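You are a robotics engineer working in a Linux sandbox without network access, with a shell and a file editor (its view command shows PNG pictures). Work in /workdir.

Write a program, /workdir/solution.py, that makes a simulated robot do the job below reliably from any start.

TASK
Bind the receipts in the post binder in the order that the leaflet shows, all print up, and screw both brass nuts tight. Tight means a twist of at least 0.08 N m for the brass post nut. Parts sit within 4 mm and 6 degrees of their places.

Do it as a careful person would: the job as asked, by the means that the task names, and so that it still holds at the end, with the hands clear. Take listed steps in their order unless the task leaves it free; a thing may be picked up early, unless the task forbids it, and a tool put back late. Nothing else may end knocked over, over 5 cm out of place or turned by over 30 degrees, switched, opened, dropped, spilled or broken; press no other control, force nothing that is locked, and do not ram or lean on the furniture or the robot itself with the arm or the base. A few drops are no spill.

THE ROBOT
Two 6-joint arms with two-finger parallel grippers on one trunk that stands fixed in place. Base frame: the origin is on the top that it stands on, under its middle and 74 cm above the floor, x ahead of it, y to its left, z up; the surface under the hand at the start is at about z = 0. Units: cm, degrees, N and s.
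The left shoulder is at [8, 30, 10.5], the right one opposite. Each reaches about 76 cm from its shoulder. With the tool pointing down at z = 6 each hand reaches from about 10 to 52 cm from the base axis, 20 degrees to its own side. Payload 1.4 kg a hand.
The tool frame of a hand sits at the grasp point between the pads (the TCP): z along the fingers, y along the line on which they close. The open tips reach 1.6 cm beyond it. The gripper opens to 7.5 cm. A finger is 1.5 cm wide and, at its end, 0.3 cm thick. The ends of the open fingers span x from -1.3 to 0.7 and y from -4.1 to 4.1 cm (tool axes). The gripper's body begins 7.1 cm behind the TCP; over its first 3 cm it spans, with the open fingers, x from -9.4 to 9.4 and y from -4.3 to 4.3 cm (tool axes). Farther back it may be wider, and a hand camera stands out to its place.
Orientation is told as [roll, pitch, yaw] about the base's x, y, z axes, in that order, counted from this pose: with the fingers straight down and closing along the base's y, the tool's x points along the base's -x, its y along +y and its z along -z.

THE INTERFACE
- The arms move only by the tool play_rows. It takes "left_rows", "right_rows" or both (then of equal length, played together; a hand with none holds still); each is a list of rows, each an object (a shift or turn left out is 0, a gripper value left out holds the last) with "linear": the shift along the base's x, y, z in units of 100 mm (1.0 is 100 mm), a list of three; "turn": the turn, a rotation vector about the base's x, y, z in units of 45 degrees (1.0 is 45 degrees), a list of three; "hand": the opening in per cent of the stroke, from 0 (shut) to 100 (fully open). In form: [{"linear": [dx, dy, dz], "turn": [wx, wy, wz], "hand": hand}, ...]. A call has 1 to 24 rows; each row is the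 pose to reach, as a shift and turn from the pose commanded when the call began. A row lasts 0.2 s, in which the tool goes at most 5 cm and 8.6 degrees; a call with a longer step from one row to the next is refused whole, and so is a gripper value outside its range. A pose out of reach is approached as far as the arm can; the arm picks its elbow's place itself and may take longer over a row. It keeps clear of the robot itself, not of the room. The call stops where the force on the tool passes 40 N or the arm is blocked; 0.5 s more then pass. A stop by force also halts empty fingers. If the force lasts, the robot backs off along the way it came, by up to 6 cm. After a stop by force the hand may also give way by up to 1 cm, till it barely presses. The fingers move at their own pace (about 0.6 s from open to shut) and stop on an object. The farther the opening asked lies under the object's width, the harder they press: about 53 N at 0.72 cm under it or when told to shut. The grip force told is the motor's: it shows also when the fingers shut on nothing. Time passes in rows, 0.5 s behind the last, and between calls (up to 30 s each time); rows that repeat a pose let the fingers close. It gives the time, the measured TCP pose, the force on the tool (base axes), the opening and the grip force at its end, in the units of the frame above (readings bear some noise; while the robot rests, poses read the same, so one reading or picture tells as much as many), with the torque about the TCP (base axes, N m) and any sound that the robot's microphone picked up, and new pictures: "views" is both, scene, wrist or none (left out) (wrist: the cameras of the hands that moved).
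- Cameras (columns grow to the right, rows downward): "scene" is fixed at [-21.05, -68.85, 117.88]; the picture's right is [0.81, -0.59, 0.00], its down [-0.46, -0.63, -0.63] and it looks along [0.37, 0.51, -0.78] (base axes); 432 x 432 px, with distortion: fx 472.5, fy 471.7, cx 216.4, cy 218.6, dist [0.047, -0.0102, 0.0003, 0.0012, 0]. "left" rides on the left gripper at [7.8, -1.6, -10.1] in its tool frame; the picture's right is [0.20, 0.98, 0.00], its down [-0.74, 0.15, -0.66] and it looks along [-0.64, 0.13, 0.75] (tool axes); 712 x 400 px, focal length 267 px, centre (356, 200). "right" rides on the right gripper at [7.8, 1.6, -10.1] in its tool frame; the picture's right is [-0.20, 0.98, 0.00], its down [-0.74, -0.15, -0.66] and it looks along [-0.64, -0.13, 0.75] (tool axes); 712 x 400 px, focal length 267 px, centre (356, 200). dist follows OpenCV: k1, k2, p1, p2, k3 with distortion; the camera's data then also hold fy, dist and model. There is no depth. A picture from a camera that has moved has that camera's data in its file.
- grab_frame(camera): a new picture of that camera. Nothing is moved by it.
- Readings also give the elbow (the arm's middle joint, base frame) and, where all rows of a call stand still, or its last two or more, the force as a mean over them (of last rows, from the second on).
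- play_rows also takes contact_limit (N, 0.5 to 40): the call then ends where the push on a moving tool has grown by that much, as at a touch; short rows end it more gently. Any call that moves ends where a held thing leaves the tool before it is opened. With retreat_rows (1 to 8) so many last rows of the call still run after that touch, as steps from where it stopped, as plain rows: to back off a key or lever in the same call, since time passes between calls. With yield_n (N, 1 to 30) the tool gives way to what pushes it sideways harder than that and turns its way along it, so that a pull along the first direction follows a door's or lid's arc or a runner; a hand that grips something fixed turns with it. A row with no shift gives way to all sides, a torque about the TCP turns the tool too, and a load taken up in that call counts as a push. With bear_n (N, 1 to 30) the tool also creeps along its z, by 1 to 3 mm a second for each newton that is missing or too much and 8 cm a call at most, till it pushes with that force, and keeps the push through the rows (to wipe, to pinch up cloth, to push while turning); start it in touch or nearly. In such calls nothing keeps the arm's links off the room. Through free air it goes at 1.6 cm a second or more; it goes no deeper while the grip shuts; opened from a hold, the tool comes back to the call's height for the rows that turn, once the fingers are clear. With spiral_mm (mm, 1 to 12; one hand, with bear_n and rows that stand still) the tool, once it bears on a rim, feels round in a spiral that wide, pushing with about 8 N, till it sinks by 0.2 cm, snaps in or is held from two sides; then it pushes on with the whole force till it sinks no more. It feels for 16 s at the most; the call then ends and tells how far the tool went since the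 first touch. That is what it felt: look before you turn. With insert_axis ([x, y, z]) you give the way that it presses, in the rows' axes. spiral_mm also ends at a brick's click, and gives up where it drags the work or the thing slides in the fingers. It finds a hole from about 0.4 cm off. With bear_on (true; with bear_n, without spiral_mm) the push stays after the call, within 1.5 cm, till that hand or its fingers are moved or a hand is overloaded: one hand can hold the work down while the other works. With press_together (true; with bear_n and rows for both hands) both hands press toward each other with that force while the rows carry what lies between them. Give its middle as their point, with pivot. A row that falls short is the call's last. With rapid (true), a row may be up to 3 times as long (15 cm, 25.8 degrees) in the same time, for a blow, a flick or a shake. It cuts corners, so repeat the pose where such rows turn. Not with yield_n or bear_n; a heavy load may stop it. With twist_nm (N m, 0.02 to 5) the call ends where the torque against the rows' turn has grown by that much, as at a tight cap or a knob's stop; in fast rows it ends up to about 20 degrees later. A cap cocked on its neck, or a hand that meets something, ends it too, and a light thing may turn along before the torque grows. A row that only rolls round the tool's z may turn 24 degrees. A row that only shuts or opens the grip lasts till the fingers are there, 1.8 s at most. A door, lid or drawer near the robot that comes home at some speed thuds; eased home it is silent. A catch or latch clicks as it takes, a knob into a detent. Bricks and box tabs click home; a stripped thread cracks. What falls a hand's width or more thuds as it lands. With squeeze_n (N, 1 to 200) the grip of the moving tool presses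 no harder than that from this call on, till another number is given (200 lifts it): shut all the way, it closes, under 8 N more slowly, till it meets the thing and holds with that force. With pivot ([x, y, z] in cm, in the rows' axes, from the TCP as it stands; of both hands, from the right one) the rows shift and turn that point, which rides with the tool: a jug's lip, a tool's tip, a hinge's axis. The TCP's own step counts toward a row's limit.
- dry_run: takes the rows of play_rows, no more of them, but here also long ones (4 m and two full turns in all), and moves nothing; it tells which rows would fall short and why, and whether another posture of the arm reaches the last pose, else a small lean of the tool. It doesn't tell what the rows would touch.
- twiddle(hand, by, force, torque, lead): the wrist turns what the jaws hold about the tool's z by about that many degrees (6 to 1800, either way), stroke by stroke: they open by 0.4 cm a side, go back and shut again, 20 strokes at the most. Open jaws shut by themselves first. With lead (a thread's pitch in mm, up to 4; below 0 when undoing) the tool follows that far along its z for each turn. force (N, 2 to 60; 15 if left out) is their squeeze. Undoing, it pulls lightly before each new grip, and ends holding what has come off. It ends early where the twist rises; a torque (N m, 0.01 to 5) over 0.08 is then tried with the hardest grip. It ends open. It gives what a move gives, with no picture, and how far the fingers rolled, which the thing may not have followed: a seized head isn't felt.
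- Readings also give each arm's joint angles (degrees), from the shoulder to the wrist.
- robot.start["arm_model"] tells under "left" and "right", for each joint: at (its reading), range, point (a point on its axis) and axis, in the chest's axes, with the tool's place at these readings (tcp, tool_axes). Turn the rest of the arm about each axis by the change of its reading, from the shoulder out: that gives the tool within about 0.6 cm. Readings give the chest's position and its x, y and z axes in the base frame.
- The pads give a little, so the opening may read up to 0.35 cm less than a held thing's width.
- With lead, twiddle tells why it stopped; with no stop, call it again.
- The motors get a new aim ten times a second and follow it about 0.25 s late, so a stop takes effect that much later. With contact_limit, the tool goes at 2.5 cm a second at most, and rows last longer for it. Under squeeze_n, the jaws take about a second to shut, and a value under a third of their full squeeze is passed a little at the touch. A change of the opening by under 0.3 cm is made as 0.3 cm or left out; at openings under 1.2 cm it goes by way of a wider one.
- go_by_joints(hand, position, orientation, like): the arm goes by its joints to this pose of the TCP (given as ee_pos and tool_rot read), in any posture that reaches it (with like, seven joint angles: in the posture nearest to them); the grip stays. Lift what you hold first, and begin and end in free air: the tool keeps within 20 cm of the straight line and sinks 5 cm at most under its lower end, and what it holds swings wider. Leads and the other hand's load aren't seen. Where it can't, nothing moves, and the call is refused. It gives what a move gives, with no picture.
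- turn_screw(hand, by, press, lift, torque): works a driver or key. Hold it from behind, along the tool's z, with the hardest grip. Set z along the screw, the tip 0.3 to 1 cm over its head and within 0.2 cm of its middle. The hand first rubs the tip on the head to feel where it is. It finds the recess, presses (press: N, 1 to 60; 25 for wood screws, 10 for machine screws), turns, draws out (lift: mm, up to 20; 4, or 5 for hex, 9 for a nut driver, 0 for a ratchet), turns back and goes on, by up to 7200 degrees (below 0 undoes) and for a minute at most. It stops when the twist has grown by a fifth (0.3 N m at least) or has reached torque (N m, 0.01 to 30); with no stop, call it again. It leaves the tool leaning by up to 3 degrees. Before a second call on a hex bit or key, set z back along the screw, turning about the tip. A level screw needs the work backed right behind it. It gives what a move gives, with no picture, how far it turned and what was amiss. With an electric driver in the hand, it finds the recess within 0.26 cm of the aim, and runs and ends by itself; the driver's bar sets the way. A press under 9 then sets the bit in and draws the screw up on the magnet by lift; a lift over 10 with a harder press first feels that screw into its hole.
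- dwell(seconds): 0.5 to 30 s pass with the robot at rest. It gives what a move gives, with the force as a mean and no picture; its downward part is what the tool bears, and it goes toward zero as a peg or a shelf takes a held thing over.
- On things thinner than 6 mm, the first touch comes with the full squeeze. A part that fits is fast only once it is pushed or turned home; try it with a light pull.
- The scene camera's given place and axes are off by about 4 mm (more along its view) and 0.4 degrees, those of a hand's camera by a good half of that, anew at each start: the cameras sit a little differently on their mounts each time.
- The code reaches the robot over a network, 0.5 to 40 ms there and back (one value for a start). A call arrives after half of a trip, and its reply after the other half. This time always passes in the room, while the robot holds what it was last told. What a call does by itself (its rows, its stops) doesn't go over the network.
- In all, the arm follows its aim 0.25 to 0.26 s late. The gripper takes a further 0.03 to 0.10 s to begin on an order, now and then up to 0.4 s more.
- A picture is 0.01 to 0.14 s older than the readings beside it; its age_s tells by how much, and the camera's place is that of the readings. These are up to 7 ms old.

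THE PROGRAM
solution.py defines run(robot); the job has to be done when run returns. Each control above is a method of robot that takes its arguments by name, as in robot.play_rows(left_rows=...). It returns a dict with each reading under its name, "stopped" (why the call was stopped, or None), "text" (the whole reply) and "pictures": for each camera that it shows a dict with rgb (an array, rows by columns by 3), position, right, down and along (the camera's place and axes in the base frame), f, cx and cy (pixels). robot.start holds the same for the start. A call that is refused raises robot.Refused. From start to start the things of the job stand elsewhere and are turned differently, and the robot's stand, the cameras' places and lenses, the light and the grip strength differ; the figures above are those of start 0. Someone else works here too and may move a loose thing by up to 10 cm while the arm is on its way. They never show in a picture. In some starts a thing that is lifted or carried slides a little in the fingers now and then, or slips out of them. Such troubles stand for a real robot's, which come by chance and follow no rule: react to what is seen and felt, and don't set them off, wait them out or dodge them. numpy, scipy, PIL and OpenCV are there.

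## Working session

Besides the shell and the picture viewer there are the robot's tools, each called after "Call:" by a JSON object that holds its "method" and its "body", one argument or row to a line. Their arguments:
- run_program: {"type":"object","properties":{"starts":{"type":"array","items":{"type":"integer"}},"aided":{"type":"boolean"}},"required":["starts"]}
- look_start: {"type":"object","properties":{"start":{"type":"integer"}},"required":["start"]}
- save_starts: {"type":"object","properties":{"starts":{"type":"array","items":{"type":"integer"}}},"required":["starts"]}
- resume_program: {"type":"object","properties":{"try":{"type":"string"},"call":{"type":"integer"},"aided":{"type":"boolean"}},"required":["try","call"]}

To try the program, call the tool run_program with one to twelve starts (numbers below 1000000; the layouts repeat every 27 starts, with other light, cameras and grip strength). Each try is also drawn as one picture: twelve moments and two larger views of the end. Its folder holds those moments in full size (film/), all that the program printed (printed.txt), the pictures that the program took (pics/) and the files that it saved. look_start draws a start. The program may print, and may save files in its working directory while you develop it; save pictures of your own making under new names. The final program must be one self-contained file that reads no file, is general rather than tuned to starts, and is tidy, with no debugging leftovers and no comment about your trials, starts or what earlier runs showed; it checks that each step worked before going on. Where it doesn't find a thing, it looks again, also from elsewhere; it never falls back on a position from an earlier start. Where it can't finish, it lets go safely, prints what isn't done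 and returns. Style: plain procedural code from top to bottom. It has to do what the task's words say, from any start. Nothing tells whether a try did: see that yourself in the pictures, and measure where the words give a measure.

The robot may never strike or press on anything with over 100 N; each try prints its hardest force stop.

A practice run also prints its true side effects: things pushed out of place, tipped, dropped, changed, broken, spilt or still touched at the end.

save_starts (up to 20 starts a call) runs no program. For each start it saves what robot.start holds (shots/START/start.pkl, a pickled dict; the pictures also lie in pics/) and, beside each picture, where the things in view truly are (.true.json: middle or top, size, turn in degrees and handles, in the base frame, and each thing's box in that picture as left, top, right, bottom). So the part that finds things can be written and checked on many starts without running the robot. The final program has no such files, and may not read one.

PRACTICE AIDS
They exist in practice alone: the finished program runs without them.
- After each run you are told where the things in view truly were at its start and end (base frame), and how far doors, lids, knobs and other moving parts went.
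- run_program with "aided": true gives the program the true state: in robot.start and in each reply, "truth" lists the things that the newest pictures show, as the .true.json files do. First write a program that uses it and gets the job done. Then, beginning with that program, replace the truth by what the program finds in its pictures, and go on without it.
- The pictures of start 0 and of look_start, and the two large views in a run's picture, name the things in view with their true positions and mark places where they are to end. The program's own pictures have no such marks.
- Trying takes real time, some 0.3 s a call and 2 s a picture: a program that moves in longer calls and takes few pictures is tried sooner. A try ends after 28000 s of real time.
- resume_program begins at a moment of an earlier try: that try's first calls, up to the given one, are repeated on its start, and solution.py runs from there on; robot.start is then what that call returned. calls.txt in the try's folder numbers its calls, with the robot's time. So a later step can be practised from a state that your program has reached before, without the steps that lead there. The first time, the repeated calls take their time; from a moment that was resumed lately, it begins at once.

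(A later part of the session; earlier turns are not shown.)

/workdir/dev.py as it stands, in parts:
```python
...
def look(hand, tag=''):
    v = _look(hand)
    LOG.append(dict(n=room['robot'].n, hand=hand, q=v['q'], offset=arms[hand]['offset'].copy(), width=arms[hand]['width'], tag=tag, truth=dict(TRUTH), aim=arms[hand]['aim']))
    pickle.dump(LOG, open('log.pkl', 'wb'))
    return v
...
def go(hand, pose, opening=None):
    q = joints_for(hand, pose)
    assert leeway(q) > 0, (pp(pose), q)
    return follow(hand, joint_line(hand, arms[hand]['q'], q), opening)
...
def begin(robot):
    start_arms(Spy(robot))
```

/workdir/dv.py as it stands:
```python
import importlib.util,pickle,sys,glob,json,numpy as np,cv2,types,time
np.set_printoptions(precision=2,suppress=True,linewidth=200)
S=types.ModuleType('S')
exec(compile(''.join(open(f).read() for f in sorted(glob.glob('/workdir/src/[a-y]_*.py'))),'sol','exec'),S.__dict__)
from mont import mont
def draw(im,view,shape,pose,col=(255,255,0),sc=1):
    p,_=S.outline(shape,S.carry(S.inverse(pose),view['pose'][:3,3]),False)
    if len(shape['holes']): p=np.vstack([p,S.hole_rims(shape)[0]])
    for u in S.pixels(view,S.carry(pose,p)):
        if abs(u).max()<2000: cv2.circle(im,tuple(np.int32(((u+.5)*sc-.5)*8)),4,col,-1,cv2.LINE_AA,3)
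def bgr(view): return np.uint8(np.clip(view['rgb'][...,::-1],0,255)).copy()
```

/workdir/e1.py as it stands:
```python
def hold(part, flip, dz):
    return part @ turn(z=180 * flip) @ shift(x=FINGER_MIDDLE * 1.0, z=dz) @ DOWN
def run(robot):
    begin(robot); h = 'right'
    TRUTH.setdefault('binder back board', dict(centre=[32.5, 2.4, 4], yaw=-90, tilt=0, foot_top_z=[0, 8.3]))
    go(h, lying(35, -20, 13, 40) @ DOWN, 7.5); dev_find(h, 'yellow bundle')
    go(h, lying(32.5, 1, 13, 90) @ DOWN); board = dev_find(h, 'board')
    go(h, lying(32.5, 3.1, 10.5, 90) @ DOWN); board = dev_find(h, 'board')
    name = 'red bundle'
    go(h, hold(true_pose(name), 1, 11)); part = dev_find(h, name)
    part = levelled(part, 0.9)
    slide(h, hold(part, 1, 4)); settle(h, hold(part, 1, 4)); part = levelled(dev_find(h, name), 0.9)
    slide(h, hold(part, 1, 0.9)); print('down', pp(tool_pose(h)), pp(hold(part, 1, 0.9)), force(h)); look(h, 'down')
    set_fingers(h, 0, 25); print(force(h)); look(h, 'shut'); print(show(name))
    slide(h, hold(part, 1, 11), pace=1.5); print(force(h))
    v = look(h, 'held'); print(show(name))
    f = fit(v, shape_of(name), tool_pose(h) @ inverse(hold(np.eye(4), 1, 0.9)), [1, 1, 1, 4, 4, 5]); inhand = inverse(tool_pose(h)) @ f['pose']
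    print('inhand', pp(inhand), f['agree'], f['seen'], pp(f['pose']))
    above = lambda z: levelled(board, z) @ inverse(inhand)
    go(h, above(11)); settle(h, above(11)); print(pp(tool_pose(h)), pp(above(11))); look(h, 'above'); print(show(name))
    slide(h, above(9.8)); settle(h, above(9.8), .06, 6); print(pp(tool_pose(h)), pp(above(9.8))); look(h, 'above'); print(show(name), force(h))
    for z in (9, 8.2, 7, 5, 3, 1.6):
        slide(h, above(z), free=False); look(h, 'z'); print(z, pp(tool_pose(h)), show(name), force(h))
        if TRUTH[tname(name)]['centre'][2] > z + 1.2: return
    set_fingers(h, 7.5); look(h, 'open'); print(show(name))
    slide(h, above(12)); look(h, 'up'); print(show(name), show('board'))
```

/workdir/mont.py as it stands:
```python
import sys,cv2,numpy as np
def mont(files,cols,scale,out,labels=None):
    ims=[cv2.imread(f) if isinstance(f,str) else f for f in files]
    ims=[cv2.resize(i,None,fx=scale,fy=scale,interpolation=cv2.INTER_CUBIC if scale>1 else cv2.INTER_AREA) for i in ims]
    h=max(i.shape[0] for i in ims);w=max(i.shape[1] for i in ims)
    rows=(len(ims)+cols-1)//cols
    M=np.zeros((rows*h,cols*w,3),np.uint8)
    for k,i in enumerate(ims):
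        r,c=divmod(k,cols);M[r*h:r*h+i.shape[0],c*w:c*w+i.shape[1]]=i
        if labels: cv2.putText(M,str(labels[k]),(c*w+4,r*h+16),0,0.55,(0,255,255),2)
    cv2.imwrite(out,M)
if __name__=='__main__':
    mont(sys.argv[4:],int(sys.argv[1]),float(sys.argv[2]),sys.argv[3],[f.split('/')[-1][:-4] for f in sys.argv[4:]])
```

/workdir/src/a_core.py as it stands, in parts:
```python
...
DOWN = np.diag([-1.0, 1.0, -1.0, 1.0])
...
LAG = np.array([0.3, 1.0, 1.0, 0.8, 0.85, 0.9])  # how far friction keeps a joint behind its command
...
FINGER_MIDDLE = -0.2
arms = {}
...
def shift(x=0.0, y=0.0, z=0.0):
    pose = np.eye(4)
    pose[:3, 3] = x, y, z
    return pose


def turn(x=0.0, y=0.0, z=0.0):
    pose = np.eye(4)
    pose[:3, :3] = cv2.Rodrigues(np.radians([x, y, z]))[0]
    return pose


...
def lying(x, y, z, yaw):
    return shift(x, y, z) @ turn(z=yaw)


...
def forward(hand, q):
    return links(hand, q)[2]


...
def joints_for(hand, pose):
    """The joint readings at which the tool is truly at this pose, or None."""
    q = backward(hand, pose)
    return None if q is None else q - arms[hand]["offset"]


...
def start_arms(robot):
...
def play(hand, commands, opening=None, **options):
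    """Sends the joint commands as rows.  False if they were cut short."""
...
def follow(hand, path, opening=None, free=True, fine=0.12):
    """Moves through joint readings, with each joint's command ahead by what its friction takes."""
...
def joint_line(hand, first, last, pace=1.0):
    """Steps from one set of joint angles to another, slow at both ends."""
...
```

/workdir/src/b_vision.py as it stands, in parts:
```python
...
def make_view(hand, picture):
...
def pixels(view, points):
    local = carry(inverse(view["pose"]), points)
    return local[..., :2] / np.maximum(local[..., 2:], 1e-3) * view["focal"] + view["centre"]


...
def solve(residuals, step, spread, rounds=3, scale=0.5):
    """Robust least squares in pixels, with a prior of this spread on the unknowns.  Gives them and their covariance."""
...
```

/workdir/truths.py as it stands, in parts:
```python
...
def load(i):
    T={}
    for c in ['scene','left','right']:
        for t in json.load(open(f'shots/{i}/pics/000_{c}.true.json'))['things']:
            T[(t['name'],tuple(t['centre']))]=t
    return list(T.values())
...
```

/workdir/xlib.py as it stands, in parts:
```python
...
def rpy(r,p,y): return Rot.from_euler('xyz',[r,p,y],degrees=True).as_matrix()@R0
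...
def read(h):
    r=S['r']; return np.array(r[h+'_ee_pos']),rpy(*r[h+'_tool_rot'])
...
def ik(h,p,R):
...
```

Call:
{"method": "run_program", "body": {
  "starts": [0],
  "aided": true
}}

```text
start 0: the program crashed; ended at 2 s after 2 calls; force stops 0; side effects: none; picture: runs/008_start0/film.png
truly, at the start (base frame, cm): green tab card middle [24.2, 39.5, 1.4], turned 9.0 degrees; green banded receipt bundle middle [39.1, -38.7, 0.5], turned 35.0 degrees; orange tab card middle [47.6, 31.4, 1.4], turned -11.0 degrees; orange banded receipt bundle middle [22.5, -25.1, 0.5], turned 23.0 degrees; blue tab card middle [26.8, 22.5, 1.4], turned 9.0 degrees; blue banded receipt bundle middle [61.9, -27.4, 0.5], turned 103.0 degrees; red tab card middle [46.0, 23.0, 1.4], turned -11.0 degrees; red banded receipt bundle middle [17.6, 0.3, 0.5], turned -56.0 degrees; yellow tab card middle [25.5, 31.0, 1.4], turned 9.0 degrees; yellow banded receipt bundle middle [41.6, -14.4, 0.5], turned 10.0 degrees; binder front cover middle [48.5, 40.0, 1.6], turned -11.0 degrees; steel clamp strip middle [49.0, -3.0, 1.6], turned -117.0 degrees; brass post nut middle [45.6, -24.4, 0.7], turned -151.0 degrees; brass post nut middle [37.8, -26.4, 0.7], turned -145.0 degrees; card rest middle [46.9, 31.6, 0.7], turned -101.0 degrees; card rest middle [24.8, 30.9, 0.7], turned -81.0 degrees
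truly, at the end (base frame, cm): green tab card middle [24.2, 39.5, 1.4], turned 9.0 degrees; green banded receipt bundle middle [39.1, -38.7, 0.5], turned 35.0 degrees; orange tab card middle [47.6, 31.4, 1.4], turned -11.0 degrees; orange banded receipt bundle middle [22.5, -25.1, 0.5], turned 23.0 degrees; blue tab card middle [26.8, 22.5, 1.4], turned 9.0 degrees; blue banded receipt bundle middle [61.9, -27.4, 0.5], turned 103.0 degrees; red tab card middle [46.0, 23.0, 1.4], turned -11.0 degrees; red banded receipt bundle middle [17.6, 0.3, 0.5], turned -56.0 degrees; yellow tab card middle [25.5, 31.0, 1.4], turned 9.0 degrees; yellow banded receipt bundle middle [41.6, -14.4, 0.5], turned 10.0 degrees; binder front cover middle [48.5, 40.0, 1.6], turned -11.0 degrees; steel clamp strip middle [49.0, -3.0, 1.6], turned -117.0 degrees; brass post nut middle [45.6, -24.4, 0.7], turned -151.0 degrees; brass post nut middle [37.8, -26.4, 0.7], turned -145.0 degrees; card rest middle [46.9, 31.6, 0.7], turned -101.0 degrees; card rest middle [24.8, 30.9, 0.7], turned -81.0 degrees
calib err [ 0.58  0.14  0.89 -0.78 -2.92  2.22] offset [-0.91  1.7  -0.38  0.97 -1.49  1.22] agree 1.00
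found yellow bundle [ 41.61 -14.38   0.86] [ 0.21 -0.37 10.03] agree 1.00 seen 0.98 | yellow bundle [41.6, -14.4, 0.5] yaw 10.0 tilt 0 z [0.0, 0.9]
Traceback (most recent call last):
  File "solution.py", line 597, in run
    go(h, lying(32.5, 1, 13, 90) @ DOWN); board = dev_find(h, 'board')
    ~~^^^^^^^^^^^^^^^^^^^^^^^^^^^^^^^^^^
  File "solution.py", line 567, in go
    assert leeway(q) > 0, (pp(pose), q)
           ^^^^^^^^^^^^^
AssertionError: ('[32.5  1.  13. ] [ 0.  0. 90.]', array([ 54.09,  41.5 ,  44.16,  92.05,  91.49, -38.04]))
```

```bash
cd /workdir && ls runs/007_start3/film && python3 -c "
import cv2,glob
f=sorted(glob.glob('runs/007_start3/film/*'));print(cv2.imread(f[0]).shape)
from mont import mont
mont([f[i] for i in (2,4,7,9)],2,1.4,'v/a.png')"
```

```text
00_0s.png
01_14s.png
02_27s.png
03_48s.png
04_63s.png
05_75s.png
06_85s.png
07_97s.png
08_111s.png
09_140s.png
10_162s.png
11_171s.png
(400, 640, 3)
```

View /workdir/v/a.png

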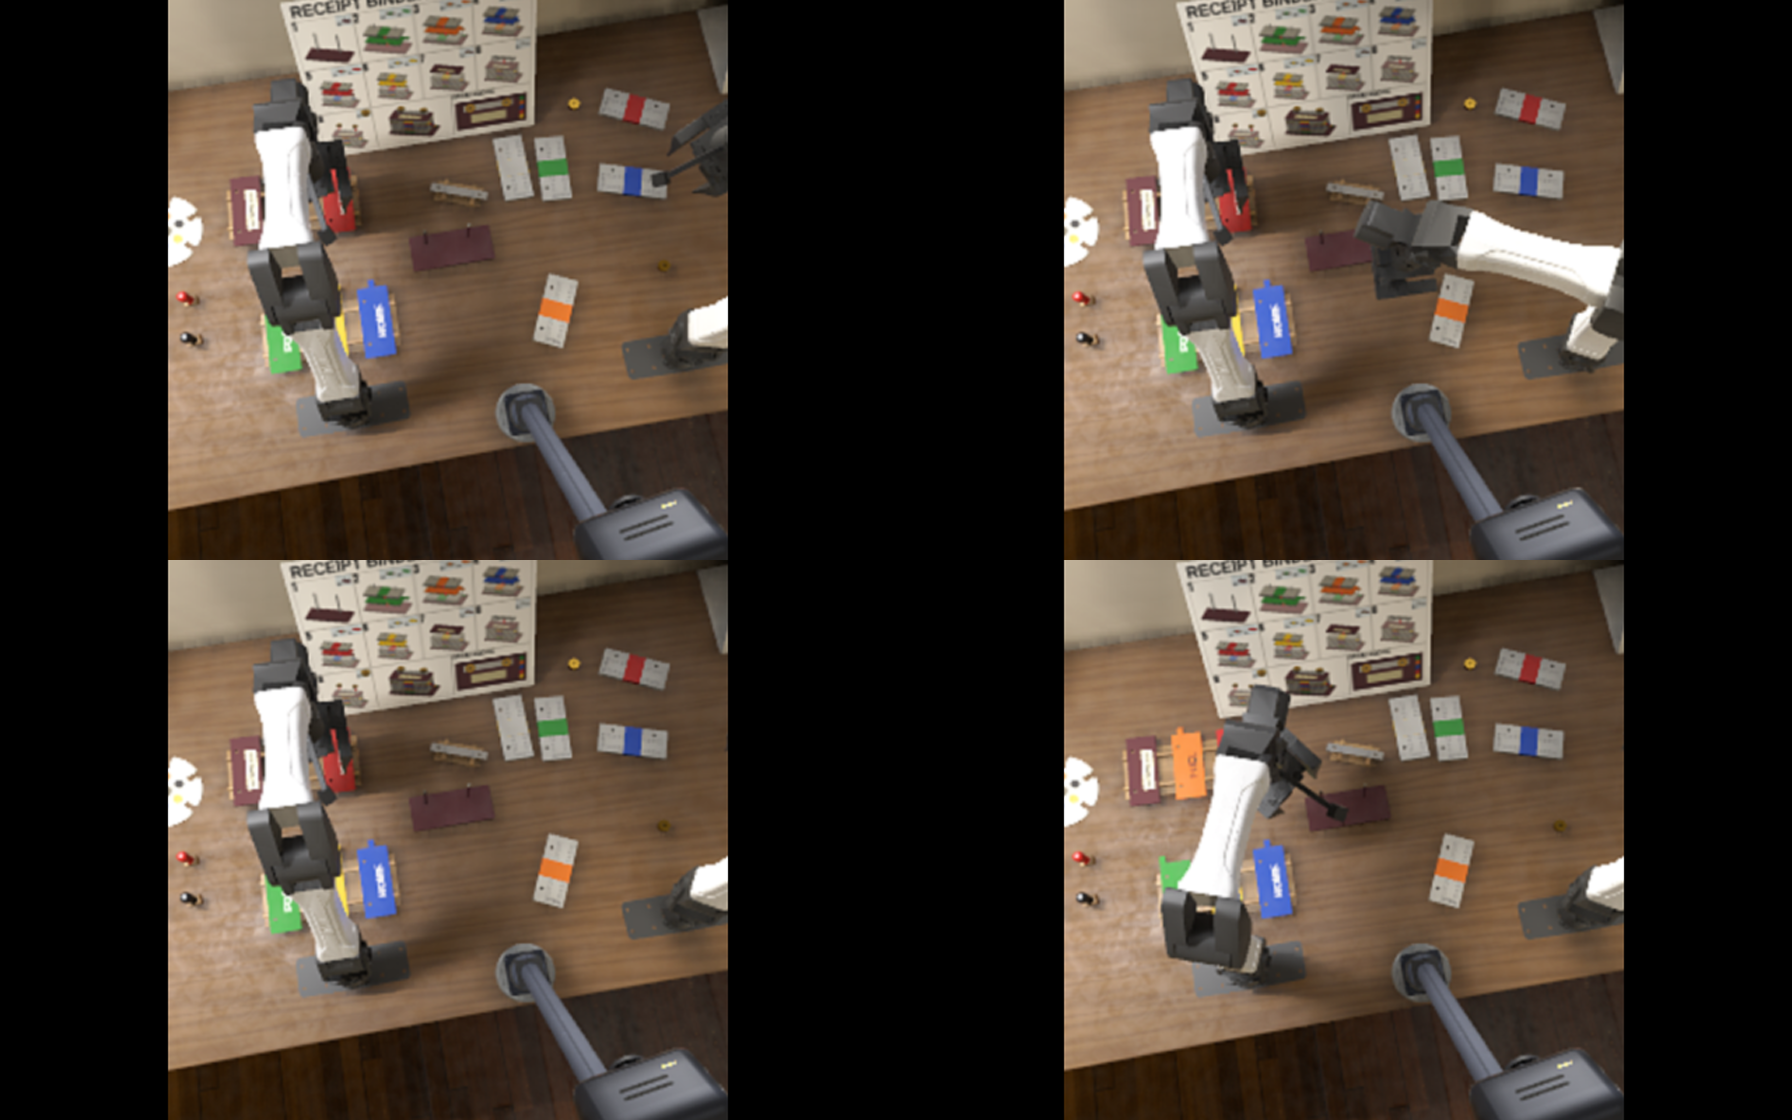

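```bash
cd /workdir && python3 - <<'E'
s=open('e1.py').read()
s=s.replace("shift(x=FINGER_MIDDLE * 1.0, z=dz) @ DOWN","shift(x=FINGER_MIDDLE * 1.0, z=dz) @ turn(y=-8) @ DOWN")
s=s.replace("lying(32.5, 1, 13, 90) @ DOWN","lying(32.5, 1, 13, 90) @ turn(y=-8) @ DOWN").replace("10.5, 90) @ DOWN","10.5, 90) @ turn(y=-8) @ DOWN")
open('e1.py','w').write(s)
E
./mk e1.py
```

```text
(no output)
```

Call:
{"method": "run_program", "body": {
  "starts": [0],
  "aided": true
}}

```text
start 0: the program ran to its end; ended at 29 s after 34 calls; force stops 0; side effects: rb bundle red is still touched; picture: runs/009_start0/film.png
truly, at the start (base frame, cm): green tab card middle [24.2, 39.5, 1.4], turned 9.0 degrees; green banded receipt bundle middle [39.1, -38.7, 0.5], turned 35.0 degrees; orange tab card middle [47.6, 31.4, 1.4], turned -11.0 degrees; orange banded receipt bundle middle [22.5, -25.1, 0.5], turned 23.0 degrees; blue tab card middle [26.8, 22.5, 1.4], turned 9.0 degrees; blue banded receipt bundle middle [61.9, -27.4, 0.5], turned 103.0 degrees; red tab card middle [46.0, 23.0, 1.4], turned -11.0 degrees; red banded receipt bundle middle [17.6, 0.3, 0.5], turned -56.0 degrees; yellow tab card middle [25.5, 31.0, 1.4], turned 9.0 degrees; yellow banded receipt bundle middle [41.6, -14.4, 0.5], turned 10.0 degrees; binder front cover middle [48.5, 40.0, 1.6], turned -11.0 degrees; steel clamp strip middle [49.0, -3.0, 1.6], turned -117.0 degrees; brass post nut middle [45.6, -24.4, 0.7], turned -151.0 degrees; brass post nut middle [37.8, -26.4, 0.7], turned -145.0 degrees; card rest middle [46.9, 31.6, 0.7], turned -101.0 degrees; card rest middle [24.8, 30.9, 0.7], turned -81.0 degrees
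truly, at the end (base frame, cm): green tab card middle [24.2, 39.5, 1.4], turned 9.0 degrees; green banded receipt bundle middle [39.1, -38.7, 0.5], turned 35.0 degrees; orange tab card middle [47.6, 31.4, 1.4], turned -11.0 degrees; orange banded receipt bundle middle [22.5, -25.1, 0.5], turned 23.0 degrees; blue tab card middle [26.8, 22.5, 1.4], turned 9.0 degrees; blue banded receipt bundle middle [61.9, -27.4, 0.5], turned 103.0 degrees; red tab card middle [46.0, 23.0, 1.4], turned -11.0 degrees; red banded receipt bundle middle [32.4, 3.7, 8.7], turned -90.0 degrees; yellow tab card middle [25.5, 31.0, 1.4], turned 9.0 degrees; yellow banded receipt bundle middle [41.6, -14.4, 0.5], turned 10.0 degrees; binder front cover middle [48.5, 40.0, 1.6], turned -11.0 degrees; steel clamp strip middle [49.0, -3.0, 1.6], turned -117.0 degrees; brass post nut middle [45.6, -24.4, 0.7], turned -151.0 degrees; brass post nut middle [37.8, -26.4, 0.7], turned -145.0 degrees; binder back board middle [32.5, 2.4, 4.1], turned -90.0 degrees; card rest middle [46.9, 31.6, 0.7], turned -101.0 degrees
.85 -0.86 -2.96  2.08] offset [-0.99  1.74 -0.52  1.05 -1.56  1.03] agree 1.00
found yellow bundle [ 41.62 -14.38   0.86] [ 0.21 -0.41 10.01] agree 1.00 seen 0.98 | yellow bundle [41.6, -14.4, 0.5] yaw 10.0 tilt 0 z [0.0, 0.9]
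calib err [-0.55 -0.    0.04 -0.65  3.57  0.13] offset [-0.46  2.55 -1.88  2.65 -0.34  1.4 ] agree 0.86
found board [32.4   3.16  0.55] [  1.26   1.89 -89.83] agree 0.86 seen 0.77 | board [32.5, 2.4, 4.1] yaw -90.0 tilt 0 z [0.0, 8.3]
calib err [-0.18 -0.22 -0.06  0.09  3.18 -0.11] offset [-0.36  2.99 -2.61  3.3   0.09  1.35] agree 0.85
found board [32.34  3.14  0.45] [  2.24   1.89 -89.98] agree 0.85 seen 0.70 | board [32.5, 2.4, 4.1] yaw -90.0 tilt 0 z [0.0, 8.3]
calib err [-0.77  0.57  0.49  0.62 -1.08 -0.51] offset [-1.11  1.94 -0.53  2.47 -0.73  0.61] agree 1.00
found red bundle [17.53  0.7   1.03] [ -0.2   -0.53 -56.45] agree 1.00 seen 0.87 | red bundle [17.6, 0.3, 0.5] yaw -56.0 tilt 0 z [0.0, 0.9]
calib err [-0.03 -0.11  0.13 -0.25 -0.11 -0.59] offset [-1.18  1.96 -0.46  2.37 -0.8   0.38] agree 0.88
found red bundle [17.52  0.27  0.98] [ -0.25   0.07 -56.44] agree 0.88 seen 0.88 | red bundle [17.6, 0.3, 0.5] yaw -56.0 tilt 0 z [0.0, 0.9]
down [17.5  -0.27  1.71] [  8.67  -3.92 123.19] [17.63  0.1   1.8 ] [  8.62  -4.63 123.33] F [-0.5, 1.0, 3.5] T [-0.13, 0.06, -0.1] w 7.49 g 0.2
F [-1.5, 0.6, 5.2] T [-0.2, 0.13, -0.05] w 5.54 g 25.2
red bundle [17.4, 0.2, 0.5] yaw -57.0 tilt 0 z [0.0, 0.9]
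F [0.1, -0.1, -4.3] T [0.07, -0.02, -0.15] w 5.54 g 25.4
red bundle [17.4, 0.2, 10.5] yaw -57.0 tilt 0 z [10.0, 11.0]
inhand [-0.32 -0.11  0.57] [ -11.7     0.38 -179.52] 0.8782608695652174 0.8712121212121212 [17.45  0.34 11.18] [  0.42   0.39 -56.43]
[32.33  2.69 11.51] [ 5.88 -5.77 89.85] [32.23  2.75 11.53] [ 6.04 -5.67 89.97]
red bundle [32.4, 3.6, 10.7] yaw -90.0 tilt 0 z [10.2, 11.2]
[31.92  2.3   9.93] [ 5.85 -4.21 89.87] [32.23  2.75 10.33] [ 6.04 -5.67 89.97]
red bundle [32.0, 3.1, 9.1] yaw -90.0 tilt 1 z [8.5, 9.7] F [-1.7, -1.5, 0.2] T [-0.01, 0.03, -0.05] w 5.54 g 25.4
9 [32.18  2.91  9.69] [ 6.04 -5.91 90.03] red bundle [32.4, 3.7, 8.8] yaw -90.0 tilt 0 z [8.3, 9.3] F [5.8, 8.0, 3.5] T [-0.04, 0.07, -0.01] w 5.54 g 25.4
8.2 [32.35  2.82  9.53] [ 6.13 -6.62 89.87] red bundle [32.4, 3.7, 8.7] yaw -90.0 tilt 1 z [8.2, 9.2] F [5.9, 9.8, 6.5] T [-0.26, 0.03, -0.07] w 5.54 g 25.1
7 [32.21  2.93  9.37] [ 6.25 -7.47 90.08] red bundle [32.4, 3.7, 8.7] yaw -90.0 tilt 1 z [8.2, 9.2] F [3.5, 4.6, 13.1] T [-0.13, 0.03, 0.02] w 5.54 g 25.8
```

```bash
cd /workdir && python3 - <<'E'
from xlib import *
np.set_printoptions(precision=2,suppress=True,linewidth=200)
L=pickle.load(open('/workdir/runs/007_start3/log.pkl','rb'))
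for tag,r in L[25:53]:
    c=ik('right',*r['cmd']); q=ik('right',r['right_ee_pos'],rpy(*r['right_tool_rot']))
    print(r['time_s'],c,q,c-q)
E
python3 -c "
from mont import mont
import glob
f=sorted(glob.glob('/workdir/runs/009_start0/pics/*right.png'))[1:]
mont(f[:12],3,.85,'/workdir/v/a.png',[x[-13:-4] for x in f])"
```

```text
72.2 [ 10.32  -1.28 106.08  65.35  91.78  10.17] [ 10.23  -0.71 105.76  66.44  91.32  11.4 ] [ 0.09 -0.57  0.32 -1.09  0.46 -1.23]
74.7 [ 41.46   8.99  95.01  68.15  83.79 -38.12] [ 41.1    7.91  96.17  67.53  84.68 -36.15] [ 0.36  1.08 -1.16  0.62 -0.89 -1.97]
75.5 [ 40.46   6.99  97.01  66.15  81.79 -40.12] [ 40.8    7.84  96.17  67.32  82.89 -39.06] [-0.34 -0.86  0.84 -1.16 -1.1  -1.05]
76.2 [ 40.71   7.49  96.51  66.65  82.29 -39.62] [ 40.75   7.81  96.25  67.15  82.57 -39.39] [-0.04 -0.32  0.26 -0.49 -0.28 -0.22]
77.0 [ 40.96   7.99  96.01  67.15  82.79 -39.12] [ 40.9    7.85  96.24  67.18  82.64 -39.35] [ 0.06  0.14 -0.23 -0.03  0.15  0.24]
77.7 [ 41.21   8.49  95.51  67.65  83.29 -38.62] [ 40.98   7.94  96.11  67.28  82.71 -39.28] [ 0.23  0.54 -0.6   0.37  0.57  0.66]
78.5 [ 41.46   8.99  95.01  68.15  83.79 -38.12] [ 41.12   7.95  96.16  67.41  82.81 -38.96] [ 0.34  1.04 -1.15  0.74  0.97  0.85]
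79.2 [ 41.51   9.09  94.91  68.25  83.89 -38.02] [ 41.09   8.01  96.11  67.67  82.95 -38.83] [ 0.42  1.08 -1.2   0.58  0.94  0.82]
80.0 [ 41.56   9.19  94.81  68.35  83.99 -37.92] [ 41.18   8.31  95.96  67.86  83.18 -38.48] [ 0.37  0.88 -1.15  0.49  0.81  0.57]
80.8 [ 41.61   9.29  94.71  68.45  84.09 -37.82] [ 41.17   8.26  96.01  67.85  83.17 -38.5 ] [ 0.44  1.02 -1.3   0.6   0.91  0.68]
81.5 [ 41.66   9.39  94.61  68.55  84.19 -37.72] [ 41.18   8.28  95.97  67.88  83.18 -38.48] [ 0.47  1.11 -1.36  0.67  1.01  0.77]
82.3 [ 41.71   9.49  94.51  68.65  84.29 -37.62] [ 41.27   8.37  95.94  67.89  83.56 -38.21] [ 0.44  1.11 -1.43  0.76  0.73  0.59]
83.0 [ 41.76   9.59  94.41  68.75  84.39 -37.52] [ 41.26   8.39  95.92  67.89  83.56 -38.22] [ 0.5   1.2  -1.51  0.86  0.83  0.71]
83.8 [ 41.81   9.69  94.31  68.85  84.49 -37.42] [ 41.31   8.86  95.56  68.11  83.62 -38.  ] [ 0.49  0.83 -1.25  0.74  0.87  0.59]
84.5 [ 41.86   9.79  94.21  68.95  84.59 -37.32] [ 41.31   8.8   95.55  68.18  83.63 -37.91] [ 0.55  0.99 -1.33  0.77  0.96  0.6 ]
85.3 [ 41.91   9.89  94.11  69.05  84.69 -37.22] [ 41.31   8.8   95.52  68.21  83.63 -37.91] [ 0.6   1.09 -1.41  0.84  1.06  0.7 ]
86.0 [ 41.96   9.99  94.01  69.15  84.79 -37.12] [ 41.41   8.91  95.27  68.46  83.97 -37.91] [ 0.54  1.08 -1.26  0.69  0.82  0.8 ]
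86.8 [ 42.01  10.09  93.91  69.25  84.89 -37.02] [ 41.35   9.24  95.    68.81  83.94 -37.82] [ 0.65  0.84 -1.09  0.45  0.95  0.8 ]
87.5 [ 42.06  10.19  93.81  69.35  84.99 -36.92] [ 41.38   9.24  94.98  68.82  83.94 -37.79] [ 0.68  0.95 -1.17  0.53  1.05  0.88]
88.3 [ 42.11  10.29  93.71  69.45  85.09 -36.82] [ 41.4    9.19  95.07  68.72  84.19 -37.57] [ 0.71  1.09 -1.36  0.73  0.9   0.76]
89.0 [ 42.16  10.39  93.61  69.55  85.19 -36.72] [ 41.53   9.29  94.98  68.77  84.28 -37.35] [ 0.63  1.1  -1.37  0.79  0.91  0.63]
89.8 [ 42.21  10.49  93.51  69.65  85.29 -36.62] [ 41.58   9.25  95.01  68.71  84.36 -37.29] [ 0.63  1.24 -1.5   0.94  0.93  0.67]
90.5 [ 42.26  10.59  93.41  69.75  85.39 -36.52] [ 41.59   9.26  95.    68.71  84.36 -37.28] [ 0.66  1.33 -1.59  1.04  1.03  0.76]
91.3 [ 42.31  10.69  93.31  69.85  85.49 -36.42] [ 41.85  10.1   94.13  69.41  84.65 -37.18] [ 0.46  0.59 -0.82  0.44  0.84  0.77]
92.0 [ 42.36  10.79  93.21  69.95  85.59 -36.32] [ 41.83  10.05  94.15  69.36  84.76 -36.9 ] [ 0.53  0.74 -0.94  0.6   0.83  0.58]
92.8 [ 42.41  10.89  93.11  70.05  85.69 -36.22] [ 41.83  10.05  94.15  69.36  84.75 -36.99] [ 0.58  0.84 -1.04  0.69  0.94  0.78]
95.3 [ 10.32  -1.28 106.08  65.35  91.78  10.17] [ 10.38  -0.15 105.08  66.21  90.98   8.18] [-0.06 -1.13  1.   -0.86  0.8   1.99]
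97.1 [-31.91   2.7   99.79  67.51  89.67  -1.88] [-31.82   2.08 100.83  66.77  90.68  -1.2 ] [-0.09  0.62 -1.04  0.74 -1.01 -0.68]
```

View /workdir/v/a.png

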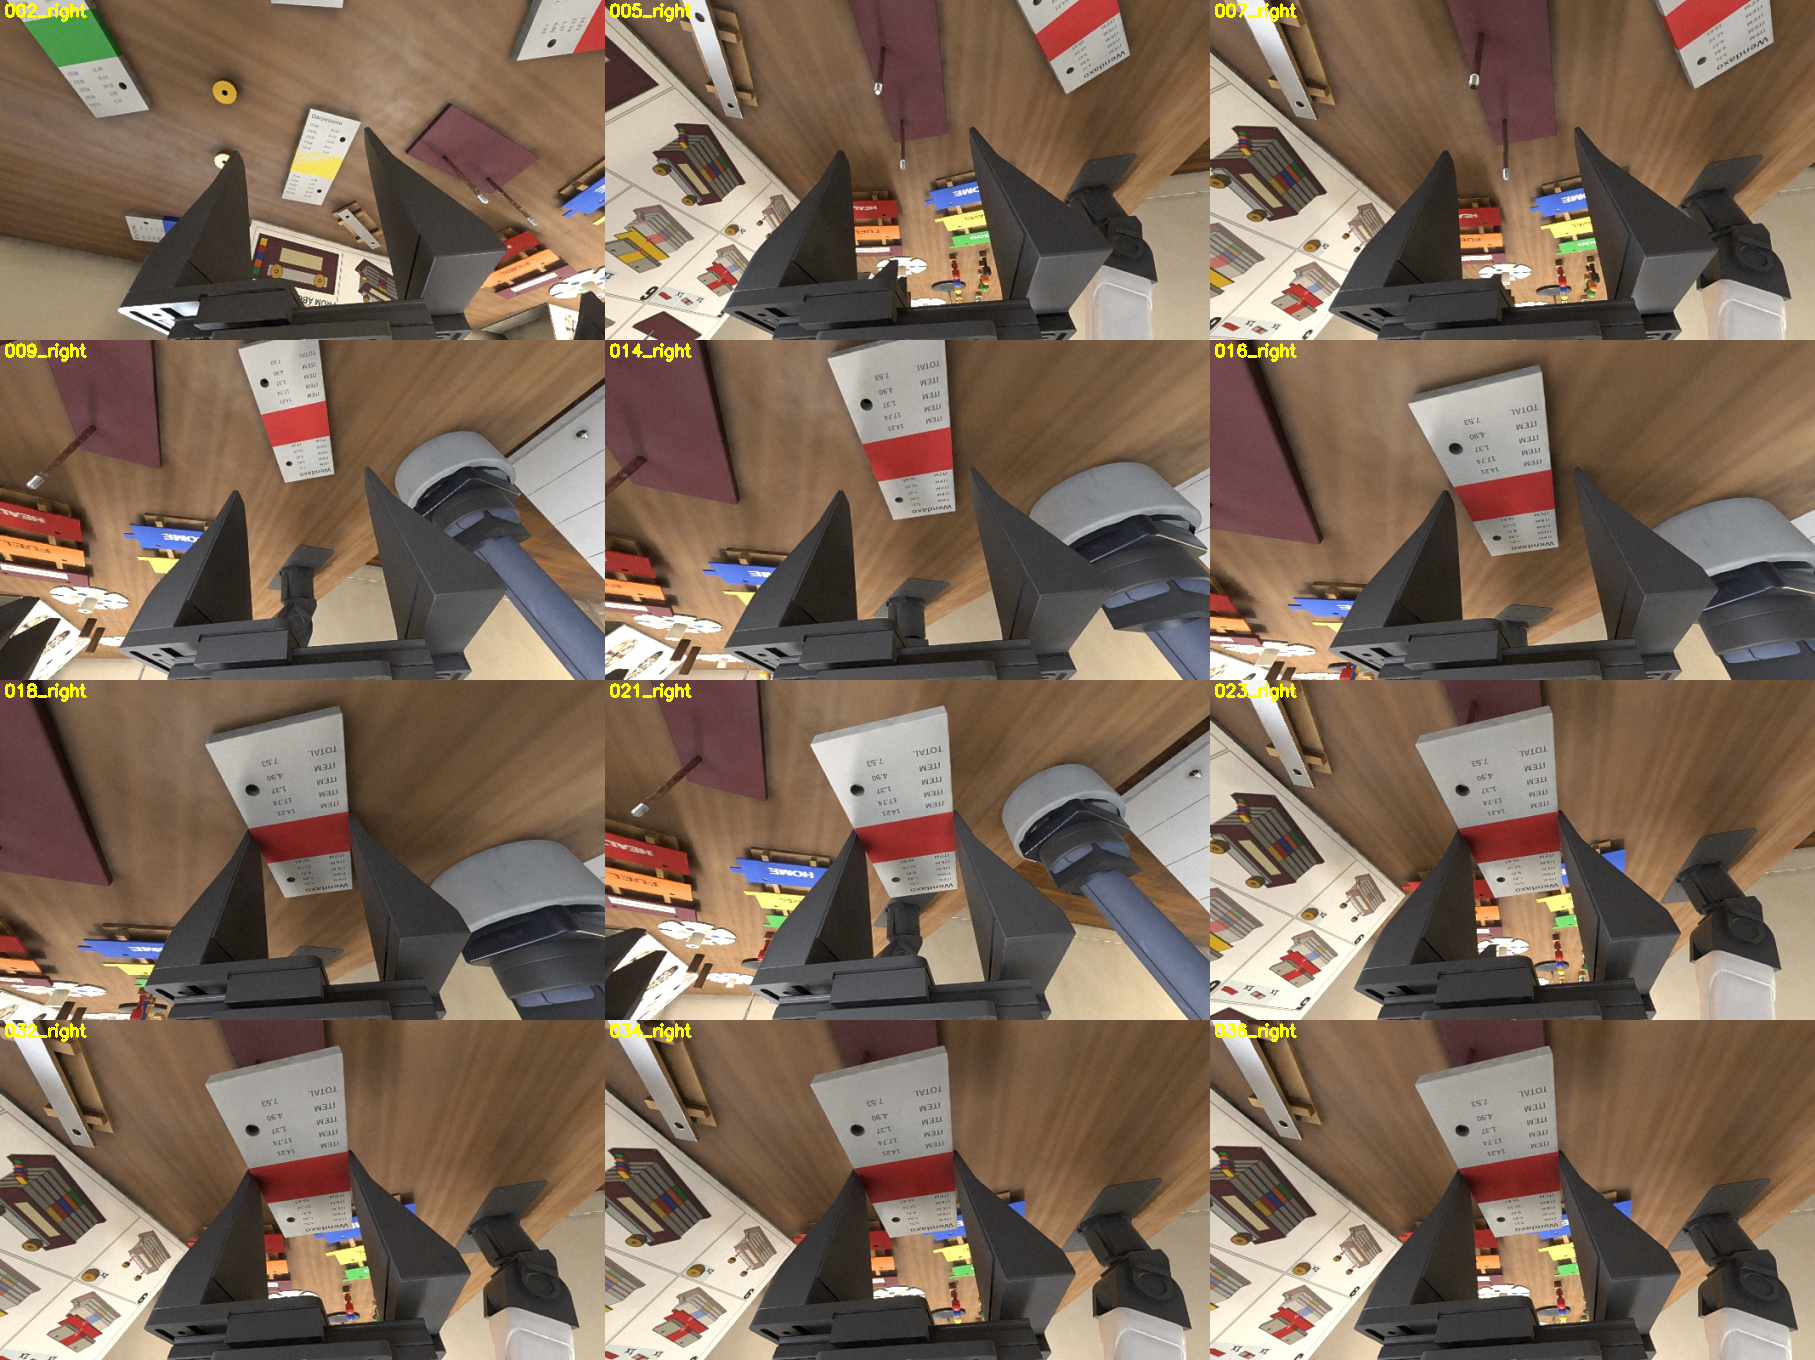

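```bash
cd /workdir && cat > e2.py <<'E'
def run(robot):
    begin(robot); h = 'right'; a = arms[h]; out = []
    pose = lying(32.5, 3.1, 11, 90) @ turn(y=-8) @ DOWN
    go(h, pose, 5.6); q = joints_for(h, pose); d = np.array([1, 1, -1, -1, 1, 1.])
    rng = np.random.default_rng(0)
    for size, parts in [(1.0, [1]), (2.0, [1]), (2.0, [.5, 1]), (2.0, [.4, .7, .9, 1]), (2., np.linspace(.1, 1, 10))]:
        E = []
        for k in range(10):
            t = q + rng.uniform(-.3, .3, 6)
            back = t - d * (size + LAG); end = t + d * LAG
            play(h, [back, back, back] + [back + (end - back) * p for p in parts] + [end, end])
            E.append(np.r_[a['q'] - t, (forward(h, a['q']) - forward(h, t))[:3, 3] * 10])
            if size == 2 and len(parts) == 4: look(h)
        E = np.array(E); print(size, len(parts), 'mean', E.mean(0), 'sd', E.std(0))
    for k in range(6):
        go(h, lying(*rng.uniform([22, -30, 12, 0], [35, -10, 14, 60])) @ DOWN); t = q; size = 2; parts = [.4, .7, .9, 1]
        back = t - d * (size + LAG); end = t + d * LAG
        follow(h, joint_line(h, a['q'], back))
        play(h, [back, back, back] + [back + (end - back) * p for p in parts] + [end, end]); print(a['q'] - t); look(h)
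    for k in range(6):
        dd = d * rng.choice([-1, 1], 6); t = q
        back = t - dd * (size + LAG); end = t + dd * LAG
        play(h, [back, back, back] + [back + (end - back) * p for p in parts] + [end, end]); print(dd, a['q'] - t); look(h, dd)
E
./mk e2.py
```

```text
(no output)
```

Call:
{"method": "run_program", "body": {
  "starts": [0],
  "aided": true
}}

```text
start 0: the program ran to its end; ended at 182 s after 97 calls; force stops 0; side effects: none; picture: runs/010_start0/film.png
truly, at the start (base frame, cm): green tab card middle [24.2, 39.5, 1.4], turned 9.0 degrees; green banded receipt bundle middle [39.1, -38.7, 0.5], turned 35.0 degrees; orange tab card middle [47.6, 31.4, 1.4], turned -11.0 degrees; orange banded receipt bundle middle [22.5, -25.1, 0.5], turned 23.0 degrees; blue tab card middle [26.8, 22.5, 1.4], turned 9.0 degrees; blue banded receipt bundle middle [61.9, -27.4, 0.5], turned 103.0 degrees; red tab card middle [46.0, 23.0, 1.4], turned -11.0 degrees; red banded receipt bundle middle [17.6, 0.3, 0.5], turned -56.0 degrees; yellow tab card middle [25.5, 31.0, 1.4], turned 9.0 degrees; yellow banded receipt bundle middle [41.6, -14.4, 0.5], turned 10.0 degrees; binder front cover middle [48.5, 40.0, 1.6], turned -11.0 degrees; steel clamp strip middle [49.0, -3.0, 1.6], turned -117.0 degrees; brass post nut middle [45.6, -24.4, 0.7], turned -151.0 degrees; brass post nut middle [37.8, -26.4, 0.7], turned -145.0 degrees; card rest middle [46.9, 31.6, 0.7], turned -101.0 degrees; card rest middle [24.8, 30.9, 0.7], turned -81.0 degrees
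truly, at the end (base frame, cm): green tab card middle [24.2, 39.5, 1.4], turned 9.0 degrees; green banded receipt bundle middle [39.1, -38.7, 0.5], turned 35.0 degrees; orange tab card middle [47.6, 31.4, 1.4], turned -11.0 degrees; orange banded receipt bundle middle [22.5, -25.1, 0.5], turned 23.0 degrees; blue tab card middle [26.8, 22.5, 1.4], turned 9.0 degrees; blue banded receipt bundle middle [61.9, -27.4, 0.5], turned 103.0 degrees; red tab card middle [46.0, 23.0, 1.4], turned -11.0 degrees; red banded receipt bundle middle [17.6, 0.3, 0.5], turned -56.0 degrees; yellow tab card middle [25.5, 31.0, 1.4], turned 9.0 degrees; yellow banded receipt bundle middle [41.6, -14.4, 0.5], turned 10.0 degrees; binder front cover middle [48.5, 40.0, 1.6], turned -11.0 degrees; steel clamp strip middle [49.0, -3.0, 1.6], turned -117.0 degrees; brass post nut middle [45.6, -24.4, 0.7], turned -151.0 degrees; brass post nut middle [37.8, -26.4, 0.7], turned -145.0 degrees; binder back board middle [32.5, 2.4, 4.1], turned -90.0 degrees; card rest middle [46.9, 31.6, 0.7], turned -101.0 degrees
1.0 1 mean [-0.08  0.24 -0.22 -0.08 -0.04  0.03  1.03  0.59 -0.77] sd [0.12 0.2  0.76 0.33 0.12 0.14 1.53 1.94 3.11]
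2.0 1 mean [ 0.16 -0.57  0.57 -0.39 -0.06  0.07 -1.38  0.48  1.52] sd [0.15 0.47 1.01 0.56 0.14 0.17 1.37 1.41 1.74]
2.0 2 mean [ 0.11 -0.19 -0.17  0.06 -0.06  0.11 -0.69  0.87  2.07] sd [0.11 0.21 0.53 0.25 0.15 0.16 1.04 0.97 1.23]
2.0 4 mean [-0.11 -0.07 -0.36  0.27 -0.04  0.03  0.55 -0.36  2.02] sd [0.11 0.22 0.43 0.25 0.11 0.14 0.59 0.81 0.58]
2.0 10 mean [-0.07 -0.28 -0.06  0.09 -0.04  0.01  0.2  -0.45  2.19] sd [0.07 0.26 0.41 0.27 0.07 0.1  0.83 0.81 0.9 ]
[-0.09 -0.21 -0.05  0.08 -0.1   0.22]
[ 0.   -0.45  0.16 -0.08 -0.01  0.13]
[-0.05 -0.13  0.19 -0.22 -0.11  0.07]
[ 0.04  0.12 -0.28 -0.21 -0.    0.17]
[-0.01 -0.99  1.7  -1.06  0.13  0.12]
[-0.14  0.38 -1.03  0.7  -0.07  0.05]
[-1.  1.  1.  1.  1. -1.] [ 0.02 -0.21  0.78  0.01  0.05 -0.13]
[ 1.  1.  1.  1.  1. -1.] [-0.19  0.07 -0.37  0.44 -0.18 -0.2 ]
[ 1.  1.  1.  1. -1.  1.] [-0.05 -0.14  0.09  0.6  -0.07  0.11]
[ 1. -1. -1.  1.  1.  1.] [-0.07  0.48  0.5  -0.19 -0.05 -0.13]
[-1.  1.  1. -1.  1. -1.] [-0.15  0.08 -0.14  0.27 -0.28 -0.36]
[ 1.  1.  1.  1. -1.  1.] [-0.12 -0.31  0.25  0.07  0.16  0.18]
```

```bash
cd /workdir && cat runs/010_start0/printed.txt
```

```text
1.0 1 mean [-0.08  0.24 -0.22 -0.08 -0.04  0.03  1.03  0.59 -0.77] sd [0.12 0.2  0.76 0.33 0.12 0.14 1.53 1.94 3.11]
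2.0 1 mean [ 0.16 -0.57  0.57 -0.39 -0.06  0.07 -1.38  0.48  1.52] sd [0.15 0.47 1.01 0.56 0.14 0.17 1.37 1.41 1.74]
2.0 2 mean [ 0.11 -0.19 -0.17  0.06 -0.06  0.11 -0.69  0.87  2.07] sd [0.11 0.21 0.53 0.25 0.15 0.16 1.04 0.97 1.23]
2.0 4 mean [-0.11 -0.07 -0.36  0.27 -0.04  0.03  0.55 -0.36  2.02] sd [0.11 0.22 0.43 0.25 0.11 0.14 0.59 0.81 0.58]
2.0 10 mean [-0.07 -0.28 -0.06  0.09 -0.04  0.01  0.2  -0.45  2.19] sd [0.07 0.26 0.41 0.27 0.07 0.1  0.83 0.81 0.9 ]
[-0.09 -0.21 -0.05  0.08 -0.1   0.22]
[ 0.   -0.45  0.16 -0.08 -0.01  0.13]
[-0.05 -0.13  0.19 -0.22 -0.11  0.07]
[ 0.04  0.12 -0.28 -0.21 -0.    0.17]
[-0.01 -0.99  1.7  -1.06  0.13  0.12]
[-0.14  0.38 -1.03  0.7  -0.07  0.05]
[-1.  1.  1.  1.  1. -1.] [ 0.02 -0.21  0.78  0.01  0.05 -0.13]
[ 1.  1.  1.  1.  1. -1.] [-0.19  0.07 -0.37  0.44 -0.18 -0.2 ]
[ 1.  1.  1.  1. -1.  1.] [-0.05 -0.14  0.09  0.6  -0.07  0.11]
[ 1. -1. -1.  1.  1.  1.] [-0.07  0.48  0.5  -0.19 -0.05 -0.13]
[-1.  1.  1. -1.  1. -1.] [-0.15  0.08 -0.14  0.27 -0.28 -0.36]
[ 1.  1.  1.  1. -1.  1.] [-0.12 -0.31  0.25  0.07  0.16  0.18]
```

```bash
cd /workdir && cat >> dv.py <<'E'
def views_of(run,offset=None):
    import os
    L=pickle.load(open(f'/workdir/runs/{run}/log.pkl','rb'))
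    fs=sorted(f for f in glob.glob(f'/workdir/runs/{run}/pics/*.png') if not os.path.basename(f).startswith('000'))
    S.start_arms(types.SimpleNamespace(start=pickle.load(open('/workdir/shots/0/start.pkl','rb'))))
    for e,f in zip(L,fs):
        a=S.arms[e['hand']];a['q']=e['q'];a['offset']=e['offset'] if offset is None else offset;a['width']=e['width']
        pic=json.load(open(f[:-4]+'.json'));pic['rgb']=cv2.imread(f)[...,::-1]
        v=S.make_view(e['hand'],pic);v['log']=e;v['raw']=pic['rgb'];v['file']=f
        yield v
E
cat > t2.py <<'E'
from dv import *
off=np.array([-1,1.9,-.5,1.5,-1.2,.8])
V=list(views_of('010_start0',off));r=V[0]
def gray(v):
    g=np.log(v['rgb'].mean(2)+10);return np.uint8(np.clip((g-cv2.GaussianBlur(g,(0,0),6))*300+128,0,255))
g0=gray(r);m=cv2.erode(np.uint8(r['clear']),np.ones((15,15)));m[:190,240:420]=0
p0=cv2.goodFeaturesToTrack(g0,400,.02,7,mask=m,blockSize=7)[:,0]
d=np.c_[(p0-r['centre'])/r['focal'],np.ones(len(p0))]@r['pose'][:3,:3].T;c=r['pose'][:3,3]
t=np.where(d[:,2]<0,-c[2]/d[:,2],200);n=np.array([1,0,-.5]);t2=(54.5-c@n)/(d@n);t=np.where(t2>0,np.minimum(t,t2),t)
P=c+d*t[:,None];print(len(P))
for v in V[1:]:
    pr=np.float32(S.pixels(v,P));p1,ok,_=cv2.calcOpticalFlowPyrLK(g0,gray(v),p0,pr.copy(),winSize=(15,15),maxLevel=1,flags=cv2.OPTFLOW_USE_INITIAL_FLOW);ok=ok[:,0]>0
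    def res(s): return (S.pixels(dict(v,pose=S.forward('right',v['q']+off+s)@S.arms['right']['mount']),P[ok])-p1[ok]).ravel()
    s,C=S.solve(res,np.zeros(6),np.ones(6)*.6,6,.4)
    dp=(S.forward('right',v['q']+off+s)-S.forward('right',v['q']+off))[:3,3]*10
    print(v['log']['tag'],s,'mm',dp,'med',np.median(abs(res(s))).round(2),np.sqrt(np.diag(C)))
E
python3 t2.py
```

```text
249
 [ 0.05 -0.    0.06 -0.04  0.14  0.11] mm [-0.08 -0.07 -0.23] med 0.13 [0.03 0.08 0.14 0.1  0.03 0.05]
 [ 0.06 -0.04  0.12 -0.07  0.15  0.1 ] mm [-0.17 -0.08 -0.19] med 0.07 [0.02 0.07 0.14 0.09 0.02 0.03]
 [ 0.04 -0.05  0.12 -0.04 -0.    0.05] mm [-0.47 -0.01 -0.16] med 0.12 [0.02 0.08 0.14 0.1  0.02 0.04]
 [ 0.07 -0.09  0.22 -0.15  0.11  0.12] mm [-0.31  0.01 -0.29] med 0.15 [0.03 0.07 0.14 0.1  0.03 0.04]
 [ 0.02  0.02 -0.04  0.04  0.07 -0.01] mm [ 0.03 -0.05  0.04] med 0.07 [0.02 0.07 0.14 0.09 0.02 0.03]
 [ 0.03 -0.1   0.21 -0.07  0.1  -0.  ] mm [-0.18 -0.39 -0.11] med 0.09 [0.02 0.07 0.14 0.09 0.02 0.03]
 [ 0.05  0.05 -0.05  0.01  0.13  0.1 ] mm [-0.03  0.11 -0.14] med 0.09 [0.02 0.07 0.14 0.09 0.02 0.04]
 [ 0.05 -0.02  0.1  -0.07  0.13  0.07] mm [-0.07 -0.05 -0.26] med 0.12 [0.02 0.07 0.14 0.1  0.02 0.03]
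 [ 0.01  0.03 -0.03  0.01  0.06  0.07] mm [ 0.05 -0.03 -0.08] med 0.07 [0.02 0.07 0.14 0.09 0.02 0.03]
 [ 0.06  0.02 -0.03  0.05  0.11  0.08] mm [-0.21 -0.01  0.01] med 0.09 [0.02 0.07 0.14 0.1  0.02 0.03]
 [ 0.04  0.05 -0.04  0.03  0.11  0.08] mm [-0.04 -0.01 -0.15] med 0.08 [0.02 0.07 0.14 0.09 0.02 0.03]
 [ 0.05 -0.08  0.14 -0.09  0.06  0.12] mm [-0.3   0.03 -0.05] med 0.15 [0.02 0.08 0.14 0.1  0.03 0.04]
 [ 0.1  -0.09  0.18 -0.09  0.19  0.15] mm [-0.41 -0.06 -0.08] med 0.14 [0.03 0.08 0.14 0.1  0.03 0.04]
 [ 0.08 -0.04  0.12 -0.1   0.09  0.12] mm [-0.34  0.16 -0.23] med 0.1 [0.02 0.07 0.13 0.09 0.03 0.03]
 [ 0.07 -0.08  0.17 -0.11  0.12  0.09] mm [-0.28 -0.01 -0.18] med 0.11 [0.02 0.08 0.14 0.1  0.02 0.04]
[-1.  1.  1.  1.  1. -1.] [ 0.42 -0.16  0.09 -0.3   0.21  0.26] mm [-1.52  2.31  0.64] med 0.13 [0.02 0.08 0.14 0.1  0.03 0.04]
[ 1.  1.  1.  1.  1. -1.] [ 0.08  0.05 -0.09 -0.1   0.23  0.35] mm [0.26 0.55 0.01] med 0.12 [0.02 0.08 0.14 0.1  0.02 0.04]
[ 1.  1.  1.  1. -1.  1.] [-0.04 -0.04 -0.   -0.22  0.43  0.07] mm [ 1.75 -0.21  0.27] med 0.08 [0.02 0.07 0.14 0.09 0.02 0.03]
[ 1. -1. -1.  1.  1.  1.] [ 0.04  0.1   0.22 -0.35  0.12  0.12] mm [ 0.35  0.46 -1.72] med 0.2 [0.03 0.08 0.14 0.1  0.04 0.05]
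[-1.  1.  1. -1.  1. -1.] [ 0.44 -0.06  0.12 -0.13  0.23  0.33] mm [-2.15  1.72 -0.05] med 0.15 [0.02 0.08 0.15 0.1  0.03 0.04]
[ 1.  1.  1.  1. -1.  1.] [ 0.07 -0.02  0.05 -0.16  0.55  0.12] mm [ 1.12 -0.29 -0.03] med 0.1 [0.02 0.07 0.14 0.1  0.02 0.03]
```

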